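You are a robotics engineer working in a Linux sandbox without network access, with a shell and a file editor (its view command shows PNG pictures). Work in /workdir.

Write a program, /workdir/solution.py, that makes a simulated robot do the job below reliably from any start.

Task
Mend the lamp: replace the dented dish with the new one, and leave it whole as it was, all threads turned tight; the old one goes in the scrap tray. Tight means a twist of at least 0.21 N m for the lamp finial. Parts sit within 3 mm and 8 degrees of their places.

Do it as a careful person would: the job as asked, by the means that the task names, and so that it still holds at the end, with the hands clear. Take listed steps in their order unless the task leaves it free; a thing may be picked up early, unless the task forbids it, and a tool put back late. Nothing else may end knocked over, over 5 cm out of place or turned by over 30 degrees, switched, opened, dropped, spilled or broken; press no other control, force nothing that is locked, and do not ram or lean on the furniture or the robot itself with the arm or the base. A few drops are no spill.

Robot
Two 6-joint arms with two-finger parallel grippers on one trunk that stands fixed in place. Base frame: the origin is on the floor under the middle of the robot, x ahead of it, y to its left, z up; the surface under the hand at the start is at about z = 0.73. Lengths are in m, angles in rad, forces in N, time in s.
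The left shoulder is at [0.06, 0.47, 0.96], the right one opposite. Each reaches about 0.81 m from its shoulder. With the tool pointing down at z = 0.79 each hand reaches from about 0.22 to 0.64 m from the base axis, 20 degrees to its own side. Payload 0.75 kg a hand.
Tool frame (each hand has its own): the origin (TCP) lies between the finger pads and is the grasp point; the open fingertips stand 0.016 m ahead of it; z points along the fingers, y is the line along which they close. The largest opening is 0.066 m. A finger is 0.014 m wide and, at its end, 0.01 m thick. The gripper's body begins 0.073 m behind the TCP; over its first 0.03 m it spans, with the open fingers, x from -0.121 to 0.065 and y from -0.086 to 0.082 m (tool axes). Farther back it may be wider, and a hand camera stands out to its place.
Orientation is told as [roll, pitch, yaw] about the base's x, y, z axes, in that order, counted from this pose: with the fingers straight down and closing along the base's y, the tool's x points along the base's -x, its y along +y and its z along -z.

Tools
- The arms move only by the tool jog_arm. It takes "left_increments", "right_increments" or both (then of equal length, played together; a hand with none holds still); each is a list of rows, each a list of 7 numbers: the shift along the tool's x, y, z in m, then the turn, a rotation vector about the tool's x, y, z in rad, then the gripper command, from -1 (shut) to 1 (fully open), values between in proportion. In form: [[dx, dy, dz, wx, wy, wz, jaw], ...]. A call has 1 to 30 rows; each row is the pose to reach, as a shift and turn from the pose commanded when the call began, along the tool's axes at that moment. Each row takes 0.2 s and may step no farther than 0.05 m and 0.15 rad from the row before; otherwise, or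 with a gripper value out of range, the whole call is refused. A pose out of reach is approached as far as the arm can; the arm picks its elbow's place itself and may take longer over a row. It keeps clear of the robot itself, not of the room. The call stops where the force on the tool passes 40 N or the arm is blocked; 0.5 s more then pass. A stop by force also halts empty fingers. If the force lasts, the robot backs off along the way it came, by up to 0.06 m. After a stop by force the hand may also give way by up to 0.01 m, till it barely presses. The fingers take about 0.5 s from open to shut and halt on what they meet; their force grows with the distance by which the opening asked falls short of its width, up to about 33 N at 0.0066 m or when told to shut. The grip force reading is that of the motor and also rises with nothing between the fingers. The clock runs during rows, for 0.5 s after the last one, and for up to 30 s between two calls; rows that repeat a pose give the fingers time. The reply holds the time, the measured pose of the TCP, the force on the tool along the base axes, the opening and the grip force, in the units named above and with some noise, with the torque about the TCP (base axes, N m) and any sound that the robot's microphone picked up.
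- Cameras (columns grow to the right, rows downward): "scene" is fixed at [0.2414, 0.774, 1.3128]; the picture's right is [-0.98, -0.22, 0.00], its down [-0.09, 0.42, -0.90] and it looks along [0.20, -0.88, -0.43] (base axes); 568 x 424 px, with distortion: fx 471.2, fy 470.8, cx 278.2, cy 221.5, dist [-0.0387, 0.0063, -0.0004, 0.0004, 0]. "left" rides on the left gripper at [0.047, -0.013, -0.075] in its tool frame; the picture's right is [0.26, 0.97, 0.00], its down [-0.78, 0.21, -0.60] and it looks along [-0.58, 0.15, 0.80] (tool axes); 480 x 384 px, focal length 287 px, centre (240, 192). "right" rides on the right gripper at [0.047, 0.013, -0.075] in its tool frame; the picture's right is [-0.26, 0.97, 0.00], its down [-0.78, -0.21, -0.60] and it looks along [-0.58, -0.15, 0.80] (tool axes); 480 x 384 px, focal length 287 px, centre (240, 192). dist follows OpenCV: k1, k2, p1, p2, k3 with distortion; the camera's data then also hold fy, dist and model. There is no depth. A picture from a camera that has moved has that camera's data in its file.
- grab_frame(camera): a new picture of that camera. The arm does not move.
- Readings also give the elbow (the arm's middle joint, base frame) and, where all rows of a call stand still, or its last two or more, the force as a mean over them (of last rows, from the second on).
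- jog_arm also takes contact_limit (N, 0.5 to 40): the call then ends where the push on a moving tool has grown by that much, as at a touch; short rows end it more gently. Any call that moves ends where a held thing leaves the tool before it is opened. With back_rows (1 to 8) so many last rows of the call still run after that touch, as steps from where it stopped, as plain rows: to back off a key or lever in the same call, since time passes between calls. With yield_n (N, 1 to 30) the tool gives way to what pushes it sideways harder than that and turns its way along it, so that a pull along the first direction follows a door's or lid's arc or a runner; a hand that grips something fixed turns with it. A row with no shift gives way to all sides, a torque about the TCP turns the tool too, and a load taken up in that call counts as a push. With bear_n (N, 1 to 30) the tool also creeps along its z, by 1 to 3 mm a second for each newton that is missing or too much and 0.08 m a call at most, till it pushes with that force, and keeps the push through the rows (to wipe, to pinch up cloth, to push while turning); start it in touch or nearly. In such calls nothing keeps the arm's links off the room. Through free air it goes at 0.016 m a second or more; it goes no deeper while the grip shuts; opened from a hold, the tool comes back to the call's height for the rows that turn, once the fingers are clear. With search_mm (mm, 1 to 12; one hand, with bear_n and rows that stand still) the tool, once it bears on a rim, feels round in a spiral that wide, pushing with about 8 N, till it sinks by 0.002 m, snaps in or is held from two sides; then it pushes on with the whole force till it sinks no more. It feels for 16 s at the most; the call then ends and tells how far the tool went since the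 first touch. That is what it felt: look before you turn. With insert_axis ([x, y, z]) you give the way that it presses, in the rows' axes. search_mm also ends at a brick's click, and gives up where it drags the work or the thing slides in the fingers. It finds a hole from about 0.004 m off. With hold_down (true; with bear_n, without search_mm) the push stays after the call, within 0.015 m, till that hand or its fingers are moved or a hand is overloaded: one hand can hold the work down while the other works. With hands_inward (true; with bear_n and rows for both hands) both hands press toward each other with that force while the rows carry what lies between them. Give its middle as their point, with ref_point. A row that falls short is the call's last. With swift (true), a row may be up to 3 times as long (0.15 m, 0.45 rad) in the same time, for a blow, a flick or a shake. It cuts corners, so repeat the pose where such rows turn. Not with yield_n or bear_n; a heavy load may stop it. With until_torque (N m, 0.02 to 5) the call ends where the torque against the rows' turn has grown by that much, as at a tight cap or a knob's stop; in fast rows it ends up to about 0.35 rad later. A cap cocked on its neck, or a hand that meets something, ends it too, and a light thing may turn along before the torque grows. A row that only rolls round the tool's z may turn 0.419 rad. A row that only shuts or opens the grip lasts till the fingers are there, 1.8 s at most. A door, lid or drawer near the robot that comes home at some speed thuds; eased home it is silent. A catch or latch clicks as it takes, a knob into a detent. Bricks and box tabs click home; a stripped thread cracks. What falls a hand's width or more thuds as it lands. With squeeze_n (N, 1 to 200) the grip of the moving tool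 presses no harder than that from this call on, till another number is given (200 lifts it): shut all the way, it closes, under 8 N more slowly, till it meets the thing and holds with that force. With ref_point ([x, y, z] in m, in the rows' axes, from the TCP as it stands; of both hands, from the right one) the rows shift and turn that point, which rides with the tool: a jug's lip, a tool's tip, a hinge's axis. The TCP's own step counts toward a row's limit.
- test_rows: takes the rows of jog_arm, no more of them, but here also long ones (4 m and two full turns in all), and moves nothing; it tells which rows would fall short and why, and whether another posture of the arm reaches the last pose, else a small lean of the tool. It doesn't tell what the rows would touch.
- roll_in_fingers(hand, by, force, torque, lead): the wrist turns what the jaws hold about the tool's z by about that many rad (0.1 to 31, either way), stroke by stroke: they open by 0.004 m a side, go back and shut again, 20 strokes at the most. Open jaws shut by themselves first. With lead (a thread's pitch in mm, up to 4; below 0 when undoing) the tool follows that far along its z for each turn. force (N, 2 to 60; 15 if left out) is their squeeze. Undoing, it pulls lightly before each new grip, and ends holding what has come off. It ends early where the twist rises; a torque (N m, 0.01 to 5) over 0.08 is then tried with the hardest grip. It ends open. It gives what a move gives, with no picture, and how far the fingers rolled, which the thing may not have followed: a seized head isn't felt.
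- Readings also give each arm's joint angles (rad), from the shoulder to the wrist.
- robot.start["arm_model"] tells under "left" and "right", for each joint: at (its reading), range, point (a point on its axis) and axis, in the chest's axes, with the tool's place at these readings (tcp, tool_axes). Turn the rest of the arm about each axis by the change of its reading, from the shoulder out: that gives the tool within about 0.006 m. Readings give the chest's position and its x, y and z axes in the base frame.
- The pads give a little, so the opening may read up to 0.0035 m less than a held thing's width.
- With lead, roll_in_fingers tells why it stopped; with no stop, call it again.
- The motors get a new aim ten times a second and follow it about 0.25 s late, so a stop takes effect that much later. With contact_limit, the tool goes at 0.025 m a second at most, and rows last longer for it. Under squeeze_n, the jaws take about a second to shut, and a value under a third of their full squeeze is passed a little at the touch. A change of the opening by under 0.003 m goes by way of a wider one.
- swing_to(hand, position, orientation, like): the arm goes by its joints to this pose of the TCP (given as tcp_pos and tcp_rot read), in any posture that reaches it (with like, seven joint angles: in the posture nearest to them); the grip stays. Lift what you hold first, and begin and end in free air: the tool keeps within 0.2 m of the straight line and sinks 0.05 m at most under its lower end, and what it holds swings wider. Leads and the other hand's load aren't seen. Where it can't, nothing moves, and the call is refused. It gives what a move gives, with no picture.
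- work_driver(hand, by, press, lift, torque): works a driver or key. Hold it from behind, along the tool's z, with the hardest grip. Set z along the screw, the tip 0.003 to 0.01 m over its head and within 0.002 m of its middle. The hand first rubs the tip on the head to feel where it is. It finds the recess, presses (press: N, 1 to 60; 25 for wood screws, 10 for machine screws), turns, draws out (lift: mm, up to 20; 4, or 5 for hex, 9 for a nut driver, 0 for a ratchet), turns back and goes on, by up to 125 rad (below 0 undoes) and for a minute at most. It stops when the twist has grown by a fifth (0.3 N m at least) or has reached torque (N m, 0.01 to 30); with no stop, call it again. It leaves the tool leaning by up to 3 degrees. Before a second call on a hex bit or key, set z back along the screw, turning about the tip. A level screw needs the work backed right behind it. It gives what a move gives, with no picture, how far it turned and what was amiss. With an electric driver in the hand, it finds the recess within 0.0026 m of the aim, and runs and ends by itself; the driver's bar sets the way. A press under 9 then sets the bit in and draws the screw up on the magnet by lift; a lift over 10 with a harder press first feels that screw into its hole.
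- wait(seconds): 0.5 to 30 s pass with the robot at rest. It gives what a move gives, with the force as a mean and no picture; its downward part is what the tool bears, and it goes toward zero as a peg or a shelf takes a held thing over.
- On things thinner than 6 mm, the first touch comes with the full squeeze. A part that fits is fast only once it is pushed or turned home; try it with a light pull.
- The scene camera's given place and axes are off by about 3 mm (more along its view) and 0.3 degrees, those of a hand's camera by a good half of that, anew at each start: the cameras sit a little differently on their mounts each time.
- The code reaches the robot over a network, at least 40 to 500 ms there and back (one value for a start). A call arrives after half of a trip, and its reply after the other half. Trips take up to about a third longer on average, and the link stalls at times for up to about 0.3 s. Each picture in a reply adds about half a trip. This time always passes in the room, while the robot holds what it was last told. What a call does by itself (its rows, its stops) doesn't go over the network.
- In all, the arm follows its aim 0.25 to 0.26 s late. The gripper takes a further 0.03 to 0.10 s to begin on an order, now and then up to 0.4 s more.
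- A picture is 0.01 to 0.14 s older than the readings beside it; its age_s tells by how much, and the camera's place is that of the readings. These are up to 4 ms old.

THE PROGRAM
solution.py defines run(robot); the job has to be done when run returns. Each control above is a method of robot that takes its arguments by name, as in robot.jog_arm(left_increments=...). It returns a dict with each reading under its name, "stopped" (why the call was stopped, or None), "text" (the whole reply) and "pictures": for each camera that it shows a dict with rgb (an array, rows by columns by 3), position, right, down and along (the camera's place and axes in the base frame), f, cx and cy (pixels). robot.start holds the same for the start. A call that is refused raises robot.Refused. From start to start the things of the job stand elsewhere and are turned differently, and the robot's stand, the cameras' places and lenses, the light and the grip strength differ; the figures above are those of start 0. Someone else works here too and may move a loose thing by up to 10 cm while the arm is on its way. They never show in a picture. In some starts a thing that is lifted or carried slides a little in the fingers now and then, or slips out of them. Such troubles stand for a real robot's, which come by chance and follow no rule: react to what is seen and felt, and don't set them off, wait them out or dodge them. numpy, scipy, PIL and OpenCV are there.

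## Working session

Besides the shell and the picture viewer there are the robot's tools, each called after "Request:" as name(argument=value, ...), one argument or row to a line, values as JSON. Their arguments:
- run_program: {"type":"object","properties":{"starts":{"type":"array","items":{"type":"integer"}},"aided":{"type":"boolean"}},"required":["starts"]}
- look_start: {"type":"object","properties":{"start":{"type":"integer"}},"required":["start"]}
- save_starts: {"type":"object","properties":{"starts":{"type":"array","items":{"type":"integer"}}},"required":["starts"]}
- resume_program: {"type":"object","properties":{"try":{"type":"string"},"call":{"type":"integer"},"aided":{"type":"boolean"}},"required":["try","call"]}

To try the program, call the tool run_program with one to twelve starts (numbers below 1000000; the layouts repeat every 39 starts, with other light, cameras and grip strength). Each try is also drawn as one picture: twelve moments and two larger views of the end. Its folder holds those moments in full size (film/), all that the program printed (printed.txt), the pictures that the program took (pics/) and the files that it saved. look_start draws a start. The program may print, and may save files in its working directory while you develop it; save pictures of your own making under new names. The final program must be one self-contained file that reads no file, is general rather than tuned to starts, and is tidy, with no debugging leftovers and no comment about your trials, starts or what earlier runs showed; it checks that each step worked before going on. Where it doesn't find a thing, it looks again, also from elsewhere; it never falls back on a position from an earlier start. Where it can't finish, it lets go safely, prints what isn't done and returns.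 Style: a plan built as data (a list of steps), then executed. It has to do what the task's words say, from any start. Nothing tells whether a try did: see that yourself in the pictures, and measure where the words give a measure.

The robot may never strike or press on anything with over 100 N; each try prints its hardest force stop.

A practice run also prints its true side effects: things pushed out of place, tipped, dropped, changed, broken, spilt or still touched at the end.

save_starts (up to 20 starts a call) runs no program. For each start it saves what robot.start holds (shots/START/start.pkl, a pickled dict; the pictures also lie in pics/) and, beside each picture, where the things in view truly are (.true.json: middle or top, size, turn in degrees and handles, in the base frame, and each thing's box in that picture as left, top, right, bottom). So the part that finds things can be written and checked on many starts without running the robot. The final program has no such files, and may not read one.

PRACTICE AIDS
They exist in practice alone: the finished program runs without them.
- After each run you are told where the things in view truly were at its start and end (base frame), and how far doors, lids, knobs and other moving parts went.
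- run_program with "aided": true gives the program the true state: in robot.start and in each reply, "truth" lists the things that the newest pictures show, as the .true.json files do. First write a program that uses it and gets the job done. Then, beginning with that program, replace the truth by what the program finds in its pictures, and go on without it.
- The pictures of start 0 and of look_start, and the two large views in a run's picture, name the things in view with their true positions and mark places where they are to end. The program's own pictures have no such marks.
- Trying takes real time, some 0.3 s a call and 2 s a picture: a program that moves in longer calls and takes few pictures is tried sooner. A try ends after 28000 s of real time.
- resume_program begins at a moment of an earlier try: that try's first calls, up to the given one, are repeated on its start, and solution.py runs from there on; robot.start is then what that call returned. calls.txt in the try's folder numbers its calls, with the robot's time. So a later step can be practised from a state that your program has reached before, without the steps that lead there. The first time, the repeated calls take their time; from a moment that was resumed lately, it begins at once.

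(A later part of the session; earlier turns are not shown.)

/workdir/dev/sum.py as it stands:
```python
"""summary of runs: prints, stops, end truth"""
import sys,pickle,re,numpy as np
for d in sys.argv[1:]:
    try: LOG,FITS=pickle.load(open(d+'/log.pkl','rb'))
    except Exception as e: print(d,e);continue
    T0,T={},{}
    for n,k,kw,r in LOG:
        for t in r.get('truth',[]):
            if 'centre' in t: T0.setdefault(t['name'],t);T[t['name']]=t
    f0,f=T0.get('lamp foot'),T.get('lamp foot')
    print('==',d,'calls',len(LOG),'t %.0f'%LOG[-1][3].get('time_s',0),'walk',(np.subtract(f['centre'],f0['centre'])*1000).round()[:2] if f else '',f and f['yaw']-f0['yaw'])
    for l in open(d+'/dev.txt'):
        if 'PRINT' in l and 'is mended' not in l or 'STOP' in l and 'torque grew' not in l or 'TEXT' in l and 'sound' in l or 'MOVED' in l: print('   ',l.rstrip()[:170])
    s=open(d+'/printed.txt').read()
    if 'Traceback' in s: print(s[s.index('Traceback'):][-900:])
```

Request:
run_program(
  starts=[130,131,132,137,138,140,141,143,146,134,136,153],
  aided=true,
)

```text
start 130: the program ran to its end; ended at 1438 s after 646 calls; force stops 0; side effects: none; picture: runs/034_start130/film.png
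truly, at the start (base frame, m): lamp foot middle [0.398, -0.054, 0.847], turned -149.0 degrees; long stem middle [0.398, -0.054, 0.818], turned -149.0 degrees; dish middle [0.369, -0.245, 0.765], turned 149.0 degrees; short stem middle [0.398, -0.054, 0.905], turned -149.0 degrees; lotus collar middle [0.398, -0.054, 0.932], turned -149.0 degrees; lamp finial middle [0.398, -0.054, 0.967], turned -149.0 degrees; dented dish middle [0.398, -0.054, 0.867], turned -149.0 degrees; scrap tray top [0.367, 0.149, 0.749], turned -90.0 degrees; red work board middle [0.352, -0.126, 0.737], turned -90.0 degrees; scrap tray middle [0.367, 0.149, 0.757], turned -90.0 degrees; leaflet middle [0.68, -0.122, 0.863], turned -91.0 degrees
truly, at the end (base frame, m): lamp foot middle [0.42, -0.011, 0.847], turned -140.0 degrees; long stem middle [0.421, -0.012, 0.818], turned -141.0 degrees; dish middle [0.42, -0.012, 0.867], turned -139.0 degrees; short stem middle [0.42, -0.012, 0.905], turned -4.0 degrees; lotus collar middle [0.421, -0.011, 0.932], turned -144.0 degrees; lamp finial middle [0.42, -0.011, 0.967], turned -59.0 degrees; dented dish middle [0.372, 0.145, 0.769], turned -56.0 degrees; scrap tray top [0.368, 0.15, 0.749], turned -90.0 degrees; red work board middle [0.353, -0.125, 0.737], turned -90.0 degrees; scrap tray middle [0.368, 0.15, 0.757], turned -90.0 degrees; leaflet middle [0.68, -0.122, 0.863], turned -91.0 degrees
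96 Could not unscrew the finial: the finial slipped out of the fingers
117 Could not unscrew the finial: the None slipped out of the fingers
118 Could not unscrew the finial: the None slipped out of the fingers
180 Could not take off the short stem: the short stem slipped out of the fingers
206 Could not take off the short stem: there is no way to reach the tray
646 The lamp is mended.

start 131: the program ran to its end; ended at 1080 s after 482 calls; force stops 0; side effects: none; picture: runs/034_start131/film.png
truly, at the start (base frame, m): lamp foot middle [0.35, -0.182, 0.847], turned -55.0 degrees; long stem middle [0.35, -0.182, 0.818], turned -55.0 degrees; dish middle [0.524, -0.212, 0.765], turned 14.0 degrees; short stem middle [0.35, -0.182, 0.905], turned -55.0 degrees; lotus collar middle [0.35, -0.182, 0.932], turned -55.0 degrees; lamp finial middle [0.35, -0.182, 0.967], turned -55.0 degrees; dented dish middle [0.35, -0.182, 0.867], turned -55.0 degrees; scrap tray top [0.464, 0.167, 0.749], turned -89.0 degrees; red work board middle [0.452, -0.108, 0.737], turned -89.0 degrees; scrap tray middle [0.464, 0.167, 0.757], turned -89.0 degrees
truly, at the end (base frame, m): lamp foot middle [0.352, -0.175, 0.847], turned -67.0 degrees; long stem middle [0.352, -0.175, 0.818], turned -67.0 degrees; dish middle [0.351, -0.175, 0.867], turned -139.0 degrees; short stem middle [0.351, -0.175, 0.905], turned -87.0 degrees; lotus collar middle [0.352, -0.175, 0.932], turned -68.0 degrees; lamp finial middle [0.352, -0.175, 0.967], turned 29.0 degrees; dented dish middle [0.46, 0.151, 0.769], turned 64.0 degrees; scrap tray top [0.464, 0.167, 0.749], turned -89.0 degrees; red work board middle [0.452, -0.108, 0.737], turned -89.0 degrees
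115 Could not take off the collar: the collar slipped out of the fingers
233 Could not put on the short stem: the short stem slipped out of the fingers
482 The lamp is mended.

start 132: the program ran to its end; ended at 1054 s after 469 calls; force stops 0; side effects: none; picture: runs/034_start132/film.png
truly, at the start (base frame, m): lamp foot middle [0.34, -0.048, 0.847], turned -70.0 degrees; long stem middle [0.34, -0.048, 0.818], turned -70.0 degrees; dish middle [0.455, -0.351, 0.765], turned 38.0 degrees; short stem middle [0.34, -0.048, 0.905], turned -70.0 degrees; lotus collar middle [0.34, -0.048, 0.932], turned -70.0 degrees; lamp finial middle [0.34, -0.048, 0.967], turned -70.0 degrees; dented dish middle [0.34, -0.048, 0.867], turned -70.0 degrees; scrap tray top [0.471, 0.212, 0.749], turned -91.0 degrees; red work board middle [0.453, -0.063, 0.737], turned -91.0 degrees; scrap tray middle [0.471, 0.212, 0.757], turned -91.0 degrees
truly, at the end (base frame, m): lamp foot middle [0.364, -0.041, 0.847], turned -15.0 degrees; long stem middle [0.364, -0.041, 0.818], turned -16.0 degrees; dish middle [0.364, -0.041, 0.867], turned -14.0 degrees; short stem middle [0.364, -0.041, 0.905], turned -16.0 degrees; lotus collar middle [0.364, -0.041, 0.932], turned 177.0 degrees; lamp finial middle [0.364, -0.041, 0.967], turned 28.0 degrees; dented dish middle [0.47, 0.212, 0.769], turned -26.0 degrees; scrap tray top [0.471, 0.212, 0.749], turned -91.0 degrees; red work board middle [0.453, -0.063, 0.737], turned -91.0 degrees
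90 Could not unscrew the finial: the finial slipped out of the fingers
109 Could not unscrew the finial: the finial is still on its thread
110 Could not unscrew the finial: the None slipped out of the fingers
133 Could not unscrew the finial: the None slipped out of the fingers
292 Could not put on the collar: the collar slipped out of the fingers
469 The lamp is mended.

start 137: the program ran to its end; ended at 1394 s after 591 calls; force stops 0; side effects: none; picture: runs/034_start137/film.png
truly, at the start (base frame, m): lamp foot middle [0.418, -0.113, 0.847], turned -59.0 degrees; long stem middle [0.418, -0.113, 0.818], turned -59.0 degrees; dish middle [0.37, -0.324, 0.765], turned 77.0 degrees; short stem middle [0.418, -0.113, 0.905], turned -59.0 degrees; lamp finial middle [0.418, -0.113, 0.967], turned -59.0 degrees; dented dish middle [0.418, -0.113, 0.867], turned -59.0 degrees; scrap tray top [0.369, 0.204, 0.749], turned -91.0 degrees; red work board middle [0.348, -0.071, 0.737], turned -91.0 degrees; scrap tray middle [0.369, 0.204, 0.757], turned -91.0 degrees
truly, at the end (base frame, m): lamp foot middle [0.425, -0.097, 0.847], turned -73.0 degrees; long stem middle [0.425, -0.097, 0.818], turned -73.0 degrees; dish middle [0.425, -0.097, 0.867], turned -145.0 degrees; short stem middle [0.425, -0.097, 0.905], turned -122.0 degrees; lotus collar middle [0.425, -0.097, 0.932], turned -154.0 degrees; lamp finial middle [0.425, -0.097, 0.967], turned -15.0 degrees; dented dish middle [0.367, 0.202, 0.769], turned -172.0 degrees; scrap tray top [0.369, 0.204, 0.749], turned -91.0 degrees; red work board middle [0.348, -0.071, 0.737], turned -91.0 degrees; leaflet middle [0.671, -0.063, 0.863], turned -88.0 degrees; scrap tray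 middle [0.369, 0.204, 0.757], turned -91.0 degrees
138 Could not take off the short stem: the short stem slipped out of the fingers
288 Could not screw on the finial: the finial slipped out of the fingers
591 The lamp is mended.

start 138: the program ran to its end; ended at 994 s after 432 calls; force stops 0; side effects: none; picture: runs/034_start138/film.png
truly, at the start (base frame, m): lamp foot middle [0.391, -0.135, 0.847], turned -49.0 degrees; long stem middle [0.391, -0.135, 0.818], turned -49.0 degrees; dish middle [0.351, -0.339, 0.765], turned 140.0 degrees; short stem middle [0.391, -0.135, 0.905], turned -49.0 degrees; lotus collar middle [0.391, -0.135, 0.932], turned -49.0 degrees; lamp finial middle [0.391, -0.135, 0.967], turned -49.0 degrees; dented dish middle [0.391, -0.135, 0.867], turned -49.0 degrees; scrap tray top [0.409, 0.203, 0.749], turned -90.0 degrees; scrap tray middle [0.409, 0.203, 0.757], turned -90.0 degrees; red work board middle [0.396, -0.073, 0.737], turned -90.0 degrees
truly, at the end (base frame, m): lamp foot middle [0.407, -0.098, 0.847], turned -80.0 degrees; long stem middle [0.407, -0.098, 0.818], turned -80.0 degrees; dish middle [0.408, -0.098, 0.867], turned -7.0 degrees; short stem middle [0.407, -0.098, 0.905], turned -78.0 degrees; lotus collar middle [0.408, -0.098, 0.932], turned -80.0 degrees; lamp finial middle [0.407, -0.098, 0.967], turned 130.0 degrees; dented dish middle [0.41, 0.202, 0.769], turned 134.0 degrees; scrap tray top [0.409, 0.203, 0.749], turned -90.0 degrees; red work board middle [0.396, -0.072, 0.737], turned -90.0 degrees; leaflet middle [0.702, -0.128, 0.863], turned -89.0 degrees
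92 Could not unscrew the finial: the finial slipped out of the fingers
155 Could not take off the collar: the collar slipped out of the fingers
432 The lamp is mended.

start 140: the program ran to its end; ended at 726 s after 260 calls; force stops 0; side effects: none; picture: runs/034_start140/film.png
truly, at the start (base frame, m): lamp foot middle [0.336, -0.068, 0.847], turned -142.0 degrees; long stem middle [0.336, -0.068, 0.818], turned -142.0 degrees; dish middle [0.333, -0.232, 0.765], turned -17.0 degrees; short stem middle [0.336, -0.068, 0.905], turned -142.0 degrees; lotus collar middle [0.336, -0.068, 0.932], turned -142.0 degrees; lamp finial middle [0.336, -0.068, 0.967], turned -142.0 degrees; dented dish middle [0.336, -0.068, 0.867], turned -142.0 degrees; scrap tray top [0.368, 0.147, 0.749], turned -91.0 degrees; scrap tray middle [0.368, 0.147, 0.757], turned -91.0 degrees; red work board middle [0.349, -0.128, 0.737], turned -91.0 degrees
truly, at the end (base frame, m): lamp foot middle [0.337, -0.067, 0.847], turned -142.0 degrees; long stem middle [0.336, -0.067, 0.818], turned -142.0 degrees; dish middle [0.265, -0.262, 0.765], turned 17.0 degrees; short stem middle [0.315, -0.389, 0.763], turned -175.0 degrees; lotus collar middle [0.436, -0.255, 0.754], turned -84.0 degrees; lamp finial middle [0.423, -0.36, 0.771], turned 125.0 degrees; dented dish middle [0.359, 0.14, 0.769], turned -171.0 degrees; scrap tray top [0.368, 0.147, 0.749], turned -91.0 degrees
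108 Could not take off the collar: the collar slipped out of the fingers
229 Could not lay the dented dish in the tray: there is no way to carry the dented dish
234 Could not lay the dented dish in the tray: there is no way to carry the dented dish
239 Could not lay the dented dish in the tray: there is no way to carry the dented dish
243 Could not lay the dented dish in the tray: there is no way to carry the dented dish
247 Could not lay the dented dish in the tray: there is no way to carry the dented dish
251 Could not lay the dented dish in the tray: there is no way to carry the dented dish
255 Could not lay the dented dish in the tray: there is no way to carry the dented dish
260 Not done: lay the dented dish in the tray; put on the new dish; put on the short stem; put on the collar; screw on the finial; tighten the finial; take the hands away and look the lamp over

start 141: the program ran to its end; ended at 931 s after 413 calls; force stops 0; side effects: none; picture: runs/034_start141/film.png
truly, at the start (base frame, m): lamp foot middle [0.306, 0.056, 0.847], turned -34.0 degrees; long stem middle [0.306, 0.056, 0.818], turned -34.0 degrees; dish middle [0.335, -0.116, 0.765], turned 178.0 degrees; short stem middle [0.306, 0.056, 0.905], turned -34.0 degrees; lotus collar middle [0.306, 0.056, 0.932], turned -34.0 degrees; lamp finial middle [0.306, 0.056, 0.967], turned -34.0 degrees; dented dish middle [0.306, 0.056, 0.867], turned -34.0 degrees; scrap tray top [0.364, 0.307, 0.749], turned -90.0 degrees; scrap tray middle [0.364, 0.307, 0.757], turned -90.0 degrees; red work board middle [0.349, 0.032, 0.737], turned -90.0 degrees; leaflet middle [0.659, -0.002, 0.863], turned -88.0 degrees
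truly, at the end (base frame, m): lamp foot middle [0.308, 0.05, 0.847], turned -37.0 degrees; long stem middle [0.309, 0.05, 0.818], turned -37.0 degrees; dish middle [0.308, 0.049, 0.867], turned -180.0 degrees; short stem middle [0.309, 0.05, 0.905], turned -62.0 degrees; lotus collar middle [0.309, 0.05, 0.932], turned -58.0 degrees; lamp finial middle [0.308, 0.05, 0.967], turned 105.0 degrees; dented dish middle [0.359, 0.302, 0.769], turned 15.0 degrees; red work board middle [0.349, 0.032, 0.737], turned -90.0 degrees; scrap tray middle [0.364, 0.307, 0.757], turned -90.0 degrees
91 Could not unscrew the finial: the finial slipped out of the fingers
249 Could not put on the short stem: the short stem slipped out of the fingers
413 The lamp is mended.

start 143: the program ran to its end; ended at 622 s after 272 calls; force stops 0; side effects: none; picture: runs/034_start143/film.png
truly, at the start (base frame, m): lamp foot middle [0.347, -0.012, 0.847], turned -121.0 degrees; long stem middle [0.347, -0.012, 0.818], turned -121.0 degrees; dish middle [0.429, -0.298, 0.765], turned -112.0 degrees; short stem middle [0.347, -0.012, 0.905], turned -121.0 degrees; lotus collar middle [0.347, -0.012, 0.932], turned -121.0 degrees; lamp finial middle [0.347, -0.012, 0.967], turned -121.0 degrees; dented dish middle [0.347, -0.012, 0.867], turned -121.0 degrees; scrap tray top [0.461, 0.253, 0.749], turned -89.0 degrees; red work board middle [0.451, -0.022, 0.737], turned -89.0 degrees; scrap tray middle [0.461, 0.253, 0.757], turned -89.0 degrees
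truly, at the end (base frame, m): lamp foot middle [0.352, -0.007, 0.847], turned -102.0 degrees; dish middle [0.429, -0.298, 0.765], turned -112.0 degrees; short stem middle [0.561, -0.318, 0.763], turned 26.0 degrees; lotus collar middle [0.316, -0.181, 0.754], turned -146.0 degrees; dented dish middle [0.462, 0.254, 0.769], turned -76.0 degrees; scrap tray top [0.461, 0.253, 0.749], turned -89.0 degrees; scrap tray middle [0.461, 0.253, 0.757], turned -89.0 degrees
99 Could not unscrew the finial: the finial slipped out of the fingers
161 Could not take off the short stem: the short stem slipped out of the fingers
240 Could not lay the dented dish in the tray: there is no way to carry the dented dish
245 Could not lay the dented dish in the tray: there is no way to carry the dented dish
250 Could not lay the dented dish in the tray: there is no way to carry the dented dish
255 Could not lay the dented dish in the tray: there is no way to carry the dented dish
259 Could not lay the dented dish in the tray: there is no way to carry the dented dish
263 Could not lay the dented dish in the tray: there is no way to carry the dented dish
267 Could not lay the dented dish in the tray: there is no way to carry the dented dish
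272 Not done: lay the dented dish in the tray; put on the new dish; put on the short stem; put on the collar; screw on the finial; tighten the finial; take the hands away and look the lamp over

start 146: the program ran to its end; ended at 590 s after 235 calls; force stops 0; side effects: none; picture: runs/034_start146/film.png
truly, at the start (base frame, m): lamp foot middle [0.391, 0.048, 0.847], turned -140.0 degrees; long stem middle [0.391, 0.048, 0.818], turned -140.0 degrees; dish middle [0.462, -0.293, 0.765], turned -46.0 degrees; short stem middle [0.391, 0.048, 0.905], turned -140.0 degrees; lotus collar middle [0.391, 0.048, 0.932], turned -140.0 degrees; lamp finial middle [0.391, 0.048, 0.967], turned -140.0 degrees; dented dish middle [0.391, 0.048, 0.867], turned -140.0 degrees; scrap tray top [0.468, 0.237, 0.749], turned -91.0 degrees; red work board middle [0.447, -0.037, 0.737], turned -91.0 degrees; scrap tray middle [0.468, 0.237, 0.757], turned -91.0 degrees
truly, at the end (base frame, m): lamp foot middle [0.39, 0.047, 0.847], turned -139.0 degrees; long stem middle [0.39, 0.047, 0.818], turned -139.0 degrees; dish middle [0.462, -0.294, 0.765], turned -46.0 degrees; short stem middle [0.308, 0.204, 0.763], turned 13.0 degrees; lotus collar middle [0.357, -0.322, 0.754], turned 112.0 degrees; lamp finial middle [0.315, 0.28, 0.771], turned -139.0 degrees; dented dish middle [0.467, 0.237, 0.769], turned -107.0 degrees
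102 Could not take off the collar: the collar slipped out of the fingers
203 Could not lay the dented dish in the tray: there is no way to carry the dented dish
208 Could not lay the dented dish in the tray: there is no way to carry the dented dish
213 Could not lay the dented dish in the tray: there is no way to carry the dented dish
218 Could not lay the dented dish in the tray: there is no way to carry the dented dish
222 Could not lay the dented dish in the tray: there is no way to carry the dented dish
226 Could not lay the dented dish in the tray: there is no way to carry the dented dish
230 Could not lay the dented dish in the tray: there is no way to carry the dented dish
235 Not done: lay the dented dish in the tray; put on the new dish; put on the short stem; put on the collar; screw on the finial; tighten the finial; take the hands away and look the lamp over

start 134: the program ran to its end; ended at 1834 s after 728 calls; force stops 2, the hardest at 40 N; side effects: none; picture: runs/034_start134/film.png
truly, at the start (base frame, m): lamp foot middle [0.481, 0.098, 0.847], turned -91.0 degrees; long stem middle [0.481, 0.098, 0.818], turned -91.0 degrees; dish middle [0.484, -0.067, 0.765], turned 157.0 degrees; short stem middle [0.481, 0.098, 0.905], turned -91.0 degrees; lotus collar middle [0.481, 0.098, 0.932], turned -91.0 degrees; lamp finial middle [0.481, 0.098, 0.967], turned -91.0 degrees; dented dish middle [0.481, 0.098, 0.867], turned -91.0 degrees; scrap tray top [0.455, 0.307, 0.749], turned -89.0 degrees; scrap tray middle [0.455, 0.307, 0.757], turned -89.0 degrees; red work board middle [0.443, 0.032, 0.737], turned -89.0 degrees
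truly, at the end (base frame, m): lamp foot middle [0.471, 0.098, 0.847], turned -87.0 degrees; long stem middle [0.471, 0.097, 0.818], turned -88.0 degrees; dish middle [0.471, 0.097, 0.867], turned 58.0 degrees; short stem middle [0.471, 0.097, 0.905], turned -82.0 degrees; lotus collar middle [0.471, 0.097, 0.932], turned -90.0 degrees; lamp finial middle [0.471, 0.098, 0.967], turned -32.0 degrees; dented dish middle [0.455, 0.302, 0.769], turned -55.0 degrees; scrap tray top [0.457, 0.306, 0.749], turned -89.0 degrees; red work board middle [0.444, 0.031, 0.737], turned -89.0 degrees; scrap tray middle [0.457, 0.306, 0.757], turned -89.0 degrees
242 Could not unscrew the finial: the left arm was stopped: stopped in row 3 (left hand): the force on the tool passed its limit at 40 N (the readings are from after the stop); the commanded pose is now the measured one
246 Could not unscrew the finial: the left arm was stopped: stopped in row 3 (left hand): the force on the tool passed its limit at 40 N (the readings are from after the stop); the commanded pose is now the measured one
250 Could not unscrew the finial: the finial slipped out of the fingers
728 The lamp is mended.

start 136: the program ran to its end; ended at 1323 s after 565 calls; force stops 0; side effects: none; picture: runs/034_start136/film.png
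truly, at the start (base frame, m): lamp foot middle [0.378, -0.021, 0.847], turned -44.0 degrees; long stem middle [0.378, -0.021, 0.818], turned -44.0 degrees; dish middle [0.334, -0.314, 0.765], turned -71.0 degrees; short stem middle [0.378, -0.021, 0.905], turned -44.0 degrees; lotus collar middle [0.378, -0.021, 0.932], turned -44.0 degrees; lamp finial middle [0.378, -0.021, 0.967], turned -44.0 degrees; dented dish middle [0.378, -0.021, 0.867], turned -44.0 degrees; scrap tray top [0.369, 0.202, 0.749], turned -91.0 degrees; scrap tray middle [0.369, 0.202, 0.757], turned -91.0 degrees; red work board middle [0.35, -0.073, 0.737], turned -91.0 degrees; leaflet middle [0.672, -0.204, 0.863], turned -89.0 degrees
truly, at the end (base frame, m): lamp foot middle [0.378, -0.019, 0.847], turned -43.0 degrees; dish middle [0.378, -0.019, 0.867], turned -115.0 degrees; short stem middle [0.378, -0.019, 0.905], turned -93.0 degrees; lotus collar middle [0.378, -0.019, 0.932], turned -44.0 degrees; lamp finial middle [0.378, -0.019, 0.967], turned -82.0 degrees; dented dish middle [0.368, 0.199, 0.769], turned -30.0 degrees; scrap tray top [0.37, 0.202, 0.749], turned -91.0 degrees; red work board middle [0.351, -0.072, 0.737], turned -91.0 degrees; scrap tray middle [0.37, 0.202, 0.757], turned -91.0 degrees; leaflet middle [0.672, -0.204, 0.863], turned -89.0 degrees
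565 The lamp is mended.

start 153: the program ran to its end; ended at 1663 s after 726 calls; force stops 0; side effects: none; picture: runs/034_start153/film.png
truly, at the start (base frame, m): lamp foot middle [0.379, -0.003, 0.847], turned -122.0 degrees; long stem middle [0.379, -0.003, 0.818], turned -122.0 degrees; dish middle [0.466, -0.253, 0.765], turned 40.0 degrees; short stem middle [0.379, -0.003, 0.905], turned -122.0 degrees; lotus collar middle [0.379, -0.003, 0.932], turned -122.0 degrees; lamp finial middle [0.379, -0.003, 0.967], turned -122.0 degrees; dented dish middle [0.379, -0.003, 0.867], turned -122.0 degrees; scrap tray top [0.467, 0.199, 0.749], turned -90.0 degrees; red work board middle [0.452, -0.076, 0.737], turned -90.0 degrees; scrap tray middle [0.467, 0.199, 0.757], turned -90.0 degrees
truly, at the end (base frame, m): lamp foot middle [0.371, 0.029, 0.847], turned -154.0 degrees; long stem middle [0.371, 0.029, 0.818], turned -155.0 degrees; dish middle [0.371, 0.029, 0.867], turned 62.0 degrees; short stem middle [0.371, 0.029, 0.905], turned -154.0 degrees; lotus collar middle [0.371, 0.03, 0.932], turned -120.0 degrees; lamp finial middle [0.371, 0.029, 0.967], turned -70.0 degrees; dented dish middle [0.464, 0.198, 0.769], turned -101.0 degrees; scrap tray top [0.468, 0.2, 0.749], turned -90.0 degrees; scrap tray middle [0.468, 0.2, 0.757], turned -90.0 degrees; red work board middle [0.453, -0.075, 0.737], turned -90.0 degrees
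726 The lamp is mended.
```

```bash
cd /workdir; python dev/sum.py runs/034_start{130,132,134,138,153} | cut -c1-200; grep -h "STATE" runs/034_*/dev.txt | cut -c1-170
```

```text
== runs/034_start130 calls 646 t 0 walk [22. 43.] 9.0
     96   200 STOP the held thing left the tool (injected)
     96   200 PRINT Could not unscrew the finial: the finial slipped out of the fingers
    117   246 TRUTH MOVED lamp foot [0.408, -0.053, 0.847] [0.427, -0.051, 0.848]
    117   246 STOP stopped in row 9 (right hand): the held thing left the tool; the commanded pose is now the measured one
    117   246 PRINT Could not unscrew the finial: the None slipped out of the fingers
    118   247 STOP stopped in row 1 (right hand): the held thing left the tool; the commanded pose is now the measured one
    118   247 PRINT Could not unscrew the finial: the None slipped out of the fingers
    180   378 STOP the held thing left the tool (injected)
    180   378 PRINT Could not take off the short stem: the short stem slipped out of the fingers
    206   444 PRINT Could not take off the short stem: there is no way to reach the tray
    325   736 STOP stopped in row 3 (right hand): it sank and bears again, or is held from two sides; the commanded pose is now t
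== runs/034_start132 calls 469 t 0 walk [24.  7.] 55.0
     90   199 STOP the held thing left the tool (injected)
     90   199 PRINT Could not unscrew the finial: the finial slipped out of the fingers
    107   242 TRUTH MOVED lamp foot [0.342, -0.047, 0.847] [0.354, -0.045, 0.847]
    109   244 PRINT Could not unscrew the finial: the finial is still on its thread
    110   246 STOP stopped in row 1 (right hand): the held thing left the tool; the commanded pose is now the measured one
    110   246 PRINT Could not unscrew the finial: the None slipped out of the fingers
    133   298 TRUTH MOVED lamp foot [0.354, -0.045, 0.847] [0.366, -0.044, 0.849]
    133   298 STOP stopped in row 15 (right hand): the held thing left the tool; the commanded pose is now the measured one
    133   298 PRINT Could not unscrew the finial: the None slipped out of the fingers
    292   693 STOP the held thing left the tool (injected)
    292   693 PRINT Could not put on the collar: the collar slipped out of the fingers
== runs/034_start134 calls 728 t 0 walk [-10.   0.] 4.0
    242   633 TRUTH MOVED lamp foot [0.482, 0.079, 0.847] [0.473, 0.086, 0.847]
    242   633 STOP stopped in row 3 (left hand): the force on the tool passed its limit at 40 N (the readings are from after the
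    242   633 PRINT Could not unscrew the finial: the left arm was stopped: stopped in row 3 (left hand): the force on the tool passed its limit at 40 N (the readings are fro
    246   641 TRUTH MOVED lamp foot [0.473, 0.087, 0.855] [0.461, 0.097, 0.847]
    246   641 STOP stopped in row 3 (left hand): the force on the tool passed its limit at 40 N (the readings are from after the
    246   641 PRINT Could not unscrew the finial: the left arm was stopped: stopped in row 3 (left hand): the force on the tool passed its limit at 40 N (the readings are fro
    250   649 STOP stopped in row 5 (left hand): the held thing left the tool; the commanded pose is now the measured one
    250   649 PRINT Could not unscrew the finial: the finial slipped out of the fingers
    426  1112 STOP stopped in row 3 (left hand): it sank and bears again, or is held from two sides; the commanded pose is now th
== runs/034_start138 calls 432 t 0 walk [16. 37.] -31.0
     92   203 STOP the held thing left the tool (injected)
     92   203 PRINT Could not unscrew the finial: the finial slipped out of the fingers
    155   382 STOP the held thing left the tool (injected)
    155   382 PRINT Could not take off the collar: the collar slipped out of the fingers
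    244   603 STOP stopped in row 3 (right hand): it sank and bears again, or is held from two sides; the commanded pose is now t
    290   721 STOP stopped in row 3 (right hand): it sank and bears again, or is held from two sides; the commanded pose is now t
== runs/034_start153 calls 726 t 0 walk [-8. 32.] -32.0
    392   919 STOP stopped in row 3 (right hand): it sank and bears again, or is held from two sides; the commanded pose is now t
    417   976 STOP stopped in row 3 (right hand): it sank and bears again, or is held from two sides; the commanded pose is now t
192   408 >> retrieve short stem STATE believed [ 359. -154.  762.] tilt 90 true [0.353, -0.14, 0.76] tilt 90 (call 192) r 96
220   474 >> retrieve dented dish STATE believed [255. -76. 770.] tilt 0 true [0.255, -0.066, 0.765] tilt 0 (call 220) r 176
220   474 >> retrieve short stem STATE believed [ 359. -154.  762.] tilt 90 true [0.353, -0.14, 0.76] tilt 90 (call 220) r 96
220   474 >> shift short stem STATE believed [ 359. -154.  762.] tilt 90 true [0.353, -0.14, 0.76] tilt 90 (call 220) r 96
245   562 >> retrieve short stem STATE believed [ 340. -294.  764.] tilt 0 true [0.338, -0.291, 0.763] tilt 0 (call 245) r 113
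264   608 >> shift short stem STATE believed [ 340. -294.  764.] tilt 0 true [0.338, -0.291, 0.763] tilt 0 (call 264) r 112
304   723 >> retrieve collar STATE believed [ 346. -233.  754.] tilt 0 true [0.344, -0.225, 0.754] tilt 0 (call 304) r 181
301   743 >> retrieve finial STATE believed [ 336. -160.  772.] tilt 0 true [0.337, -0.157, 0.771] tilt 0 (call 301) r 102
360   879 >> shift finial STATE believed [ 336. -160.  772.] tilt 0 true [0.337, -0.157, 0.771] tilt 0 (call 360) r 100
105   235 >> retrieve finial STATE believed [ 256. -231.  756.] tilt 101 true [0.254, -0.235, 0.757] tilt 100 (call 105) r 155
105   235 >> shift finial STATE believed [ 256. -231.  756.] tilt 101 true [0.254, -0.235, 0.757] tilt 100 (call 105) r 155
126   299 >> shift finial STATE believed [ 513. -299.  759.] tilt 101 true [0.513, -0.299, 0.757] tilt 100 (call 126) r 188
120   316 >> retrieve collar STATE believed [ 295. -129.  758.] tilt 177 true [0.286, -0.137, 0.754] tilt 180 (call 120) r 75
167   442 >> shift new dish STATE believed [ 328. -241.  771.] tilt 0 true [0.333, -0.232, 0.765] tilt 0 (call 167) r 174
185   488 >> shift collar STATE believed [ 295. -129.  758.] tilt 177 true [0.286, -0.137, 0.754] tilt 180 (call 185) r 74
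208   581 >> shift collar STATE believed [ 474. -199.  751.] tilt 179 true [0.474, -0.196, 0.754] tilt 180 (call 208) r 192
105   231 >> retrieve finial STATE believed [240. 157. 761.] tilt 97 true [0.23, 0.161, 0.757] tilt 100 (call 105) r 148
105   231 >> shift finial STATE believed [240. 157. 761.] tilt 97 true [0.23, 0.161, 0.757] tilt 100 (call 105) r 148
125   286 >> shift finial STATE believed [246. 315. 760.] tilt 99 true [0.247, 0.318, 0.757] tilt 100 (call 125) r 252
261   603 >> retrieve short stem STATE believed [285. 185. 765.] tilt 0 true [0.288, 0.182, 0.763] tilt 0 (call 261) r 134
171   390 >> retrieve short stem STATE believed [ 461. -106.  766.] tilt 91 true [0.46, -0.105, 0.76] tilt 90 (call 171) r 126
197   452 >> shift short stem STATE believed [ 461. -106.  766.] tilt 91 true [0.46, -0.105, 0.76] tilt 90 (call 197) r 129
219   504 >> shift short stem STATE believed [ 572. -257.  765.] tilt 90 true [0.569, -0.257, 0.76] tilt 90 (call 219) r 320
114   271 >> retrieve collar STATE believed [329. 133. 754.] tilt 179 true [0.323, 0.126, 0.754] tilt 180 (call 114) r 102
158   381 >> shift collar STATE believed [329. 133. 754.] tilt 179 true [0.323, 0.126, 0.754] tilt 180 (call 158) r 102
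179   446 >> shift collar STATE believed [527. -35. 760.] tilt 177 true [0.523, -0.035, 0.754] tilt 180 (call 179) r 161
```

```bash
cd /workdir; cat dev/log.py; python dev/log.py runs/034_start134 225 252 | cut -c1-220; awk '$1>=225 && $1<=262' runs/034_start134/dev.txt | cut -c1-170
```

```text
import sys,pickle; sys.path.insert(0,'/workdir/dev')
import numpy as np
np.set_printoptions(precision=1,suppress=True,linewidth=220)
LOG,FITS=pickle.load(open(sys.argv[1]+'/log.pkl','rb'))
a,b=int(sys.argv[2]),int(sys.argv[3])
for n,k,kw,r in LOG:
    if not a<=n<=b: continue
    if k=='grab_frame': print(n,'pic');continue
    side='left' if 'left_increments' in kw else 'right' if 'right_increments' in kw else side
    rows=kw.get(side+'_increments')
    o={x:(np.round(y,2).tolist() if x=='insert_axis' else y) for x,y in kw.items() if 'incr' not in x and x!='insert_axis'}
    last=np.array(rows[-1]) if rows else np.zeros(7)
    print(n,'%.0f'%r['time_s'],side[0],len(rows or []),'d',last[:3]*1000,'w%.2f,%.2f,%.2f'%tuple(last[3:6]),'| p',np.array(r[side+'_tcp_pos'])*1000,'rot',np.degrees(r[side+'_tcp_rot']),'F',np.array(r[side+'_wrist_force']),'Tz %.2f'%r[side+'_wrist_torque'][2],'w %.1f'%(1000*r[side+'_width']),o or '',(r['stopped'] or '')[:50])
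225 590 l 1 d [-0.6 -0.  -4. ] w0.00,0.00,0.00 | p [480.7  84.9 967. ] rot [-0.1 -7.9  3.2] F [-12.6  12.    2.8] Tz -0.02 w 28.1  
226 592 l 1 d [0. 0. 0.] w0.00,0.00,0.00 | p [480.6  84.9 966.9] rot [-0.1 -7.9  3.2] F [ 6.4 -6.5  3. ] Tz 0.02 w 66.0  
227 597 l 20 d [-1.   2.8  6.2] w0.28,0.02,1.57 | p [483.7  88.8 952.1] rot [ -3.2  -8.9 -87.1] F [-13.8  10.7  -4.9] Tz 0.06 w 66.0  
228 pic
229 601 l 6 d [ -5.6  -3.2 -21.1] w-0.03,-0.01,0.01 | p [482.8  86.5 967.4] rot [ -1.5  -9.  -88. ] F [ 6.4 -6.4  2. ] Tz 0.01 w 66.0  
230 603 l 1 d [0. 0. 0.] w0.00,0.00,0.00 | p [482.   86.4 964.4] rot [ -1.8  -8.9 -87.9] F [-4.8  2.9 -0.7] Tz 0.02 w 28.2 {'squeeze_n': 20} 
231 606 l 11 d [-0.5 -0.5  6.4] w-0.13,0.02,-0.87 | p [481.1  85.5 963. ] rot [ -0.9  -8.1 -38.1] F [-13.5  11.2   1.7] Tz -0.04 w 28.2 {'bear_n': 3} 
232 608 l 1 d [0. 0. 0.] w0.00,0.00,0.00 | p [481.   85.5 963.1] rot [ -0.9  -8.1 -38.1] F [-1.7  0.8 -1.5] Tz 0.02 w 65.9  
233 611 l 11 d [ 0.1  2.3 -0.2] w0.15,-0.01,0.86 | p [481.9  86.6 956.5] rot [ -2.3  -9.7 -87.4] F [-12.6   9.9  -4.4] Tz 0.02 w 65.9  
234 pic
235 615 l 5 d [ -3.2  -1.2 -16.9] w-0.02,0.00,0.00 | p [481.2  85.9 969.1] rot [ -1.7  -9.4 -87.7] F [ 4.7 -3.8  2.6] Tz -0.02 w 65.9  
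236 616 l 5 d [1.1 1.7 0.7] w0.00,0.00,0.00 | p [482.9  86.9 970.1] rot [ -2.   -8.9 -88.2] F [-11.1  10.4  -5.4] Tz 0.06 w 65.9  
237 620 l 1 d [0. 0. 0.] w0.00,0.00,0.00 | p [482.2  86.5 970.3] rot [ -2.1  -8.9 -88. ] F [ 3.7 -2.5  3. ] Tz 0.00 w 28.3 {'squeeze_n': 10} 
238 625 l 21 d [-1.3 -0.4  6.4] w-0.25,0.01,-1.58 | p [480.9  84.1 968.6] rot [-0.1 -6.8  2.6] F [-15.   13.5   0.4] Tz -0.05 w 28.3  
239 628 l 8 d [ -3.2   0.6 -26.8] w0.03,-0.03,-0.00 | p [481.   83.7 971.6] rot [-0.1 -7.   3.2] F [ 7.9 -7.6 -5.9] Tz -0.06 w 28.3  
240 pic
241 630 l 1 d [0. 0. 0.] w0.00,0.00,0.00 | p [480.9  83.8 971.9] rot [-0.2 -6.9  3.3] F [ 10.1 -10.3  -6.7] Tz 0.01 w 28.4 {'squeeze_n': 20} 
242 633 l 26 d [149.9  95.2  83.6] w0.30,0.05,1.92 | p [471.1  90.4 973.7] rot [ 0.6 -6.1  3.3] F [-11.5  11.4  -5.9] Tz 0.02 w 28.3  stopped in row 3 (left hand): the force on the too
243 636 l 8 d [ -2.7  -0.5 -23.9] w-0.01,0.01,-0.00 | p [471.9  89.9 982. ] rot [ 2.2 -4.1  3.1] F [-12.3  11.4 -17.4] Tz -0.05 w 27.9  
244 636 r 1 d [0. 0. 0.] w0.00,0.00,0.00 | p [ 268.1 -419.9 1119.3] rot [-4.  -5.3  0.2] F [ 0.4 -0.3  0. ] Tz -0.01 w 65.9  
245 638 r 1 d [0. 0. 0.] w0.00,0.00,0.00 | p [ 268.1 -419.9 1119.3] rot [-4.  -5.3  0.2] F [ 0.1  0.7 -0.9] Tz -0.01 w 65.9  
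246 641 l 26 d [141.5  86.8 109.8] w0.28,-0.02,1.92 | p [460.4 100.6 976.8] rot [ 3.4 -3.9  3.2] F [-13.9  13.9  -5. ] Tz 0.02 w 27.3  stopped in row 3 (left hand): the force on the too
247 643 l 8 d [ -1.6   0.6 -22. ] w-0.01,0.01,-0.00 | p [463.7 100.6 986.2] rot [ 4.9 -2.5  3.3] F [ -9.6   9.7 -12.9] Tz 0.00 w 24.1  
248 644 r 1 d [0. 0. 0.] w0.00,0.00,0.00 | p [ 268.1 -419.9 1119.3] rot [-4.  -5.3  0.2] F [ 1.   0.2 -0.1] Tz 0.00 w 65.9  
249 645 r 1 d [0. 0. 0.] w0.00,0.00,0.00 | p [ 268.1 -419.9 1119.3] rot [-4.  -5.3  0.2] F [-0.2 -0.6 -0.2] Tz -0.02 w 65.9  
250 649 l 26 d [131.8  71.3 120.9] w0.29,-0.07,1.93 | p [ 425.2  132.3 1009. ] rot [ 3.4 -4.2  3.6] F [-7.7  8.  -3.6] Tz 0.01 w 0.5  stopped in row 5 (left hand): the held thing left 
251 651 l 1 d [0. 0. 0.] w0.00,0.00,0.00 | p [ 425.1  132.6 1009.1] rot [ 3.6 -4.2  3.6] F [-1.7  2.  -1.3] Tz 0.02 w 26.9  
252 654 l 10 d [  2.1  -1.7 -70.5] w-0.01,0.00,-0.00 | p [ 419.2  125.1 1077.1] rot [ 4.3 -3.6  3.5] F [-1.7  0.9 -0.6] Tz 0.02 w 26.9  
228   597   fit foot+foot+longs+dented+short+collar+finial 0.62 800 d [ 0.4 -0.6 -0.3] [-0.1 -0.   0.1] 0.8s
228   597  seen l lamp [482.9  85.2 745.6] err [0.9 5.2 0.1] E [ 0.1 -1.9 -0. ]
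234   611   fit foot+foot+longs+dented+short+collar+finial 0.62 756 d [0.1 0.4 0. ] [ 0.1 -0.   0.2] 0.6s
234   611  seen l lamp [482.9  85.3 745.7] err [0.9 5.3 0.2] E [ 0.1 -1.9 -0. ]
240   628   fit finial 0.64 286 d [-0.8  0.3 -4.2] [ 0.7  0.3 -0.1] 0.9s
240   628   fit finial 0.65 285 d [-0.7  0.3 -4.4] [ 0.7  0.6 -1.2] 0.8s
241   630 >> park left 
242   633 TRUTH MOVED lamp foot [0.482, 0.079, 0.847] [0.473, 0.086, 0.847]
242   633 STOP stopped in row 3 (left hand): the force on the tool passed its limit at 40 N (the readings are from after the 
242   633 PRINT Could not unscrew the finial: the left arm was stopped: stopped in row 3 (left hand): the force on the tool passed its limit at 40 N (the readings are fro
245   638 >> park left 
246   641 TRUTH MOVED lamp foot [0.473, 0.087, 0.855] [0.461, 0.097, 0.847]
246   641 STOP stopped in row 3 (left hand): the force on the tool passed its limit at 40 N (the readings are from after the 
246   641 PRINT Could not unscrew the finial: the left arm was stopped: stopped in row 3 (left hand): the force on the tool passed its limit at 40 N (the readings are fro
249   645 >> park left 
250   649 STOP stopped in row 5 (left hand): the held thing left the tool; the commanded pose is now the measured one
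250   649 PRINT Could not unscrew the finial: the finial slipped out of the fingers
255   657 >> review_top finial 
256   661 >> check_top left finial 
257   661   fit foot+foot+longs+dented+short+collar 0.19 279 d [ 0.2 27.5 -1.5] [2.7 0.1 0.1] 0.6s
257   661   fit foot+foot+longs+dented+short+collar+finial 0.15 379 d [-6.6 23.5 -0.9] [ 1.7 -0.1  1.5] 1.0s
257   661 >> find left lamp 
260   671   fit foot+foot+longs+dented+short+collar 0.48 293 d [ 2.7 -9.6  3.4] [ 0.4 -0.5 47.1] 2.7s
260   671  seen l lamp [455.  101.6 748.2] err [-7.   0.6  2.7] E [-0.4 -1.6 -0. ]
261   679 >> check_top left finial 
262   679   fit foot+foot+longs+dented+short+collar 0.56 285 d [ 2.2  3.2 -3.5] [0.1 1.  0.1] 0.7s
262   679   fit foot+foot+longs+dented+short+collar+finial 0.65 409 d [ 3.2  2.5 -3.9] [-0.2  0.7 -0. ] 0.7s
262   679  seen l lamp [461.8 105.3 744.4] err [-0.2  4.3 -1.1] E [-0.2 -2.2 -0. ]
262   679 ===== unscrew the finial
```

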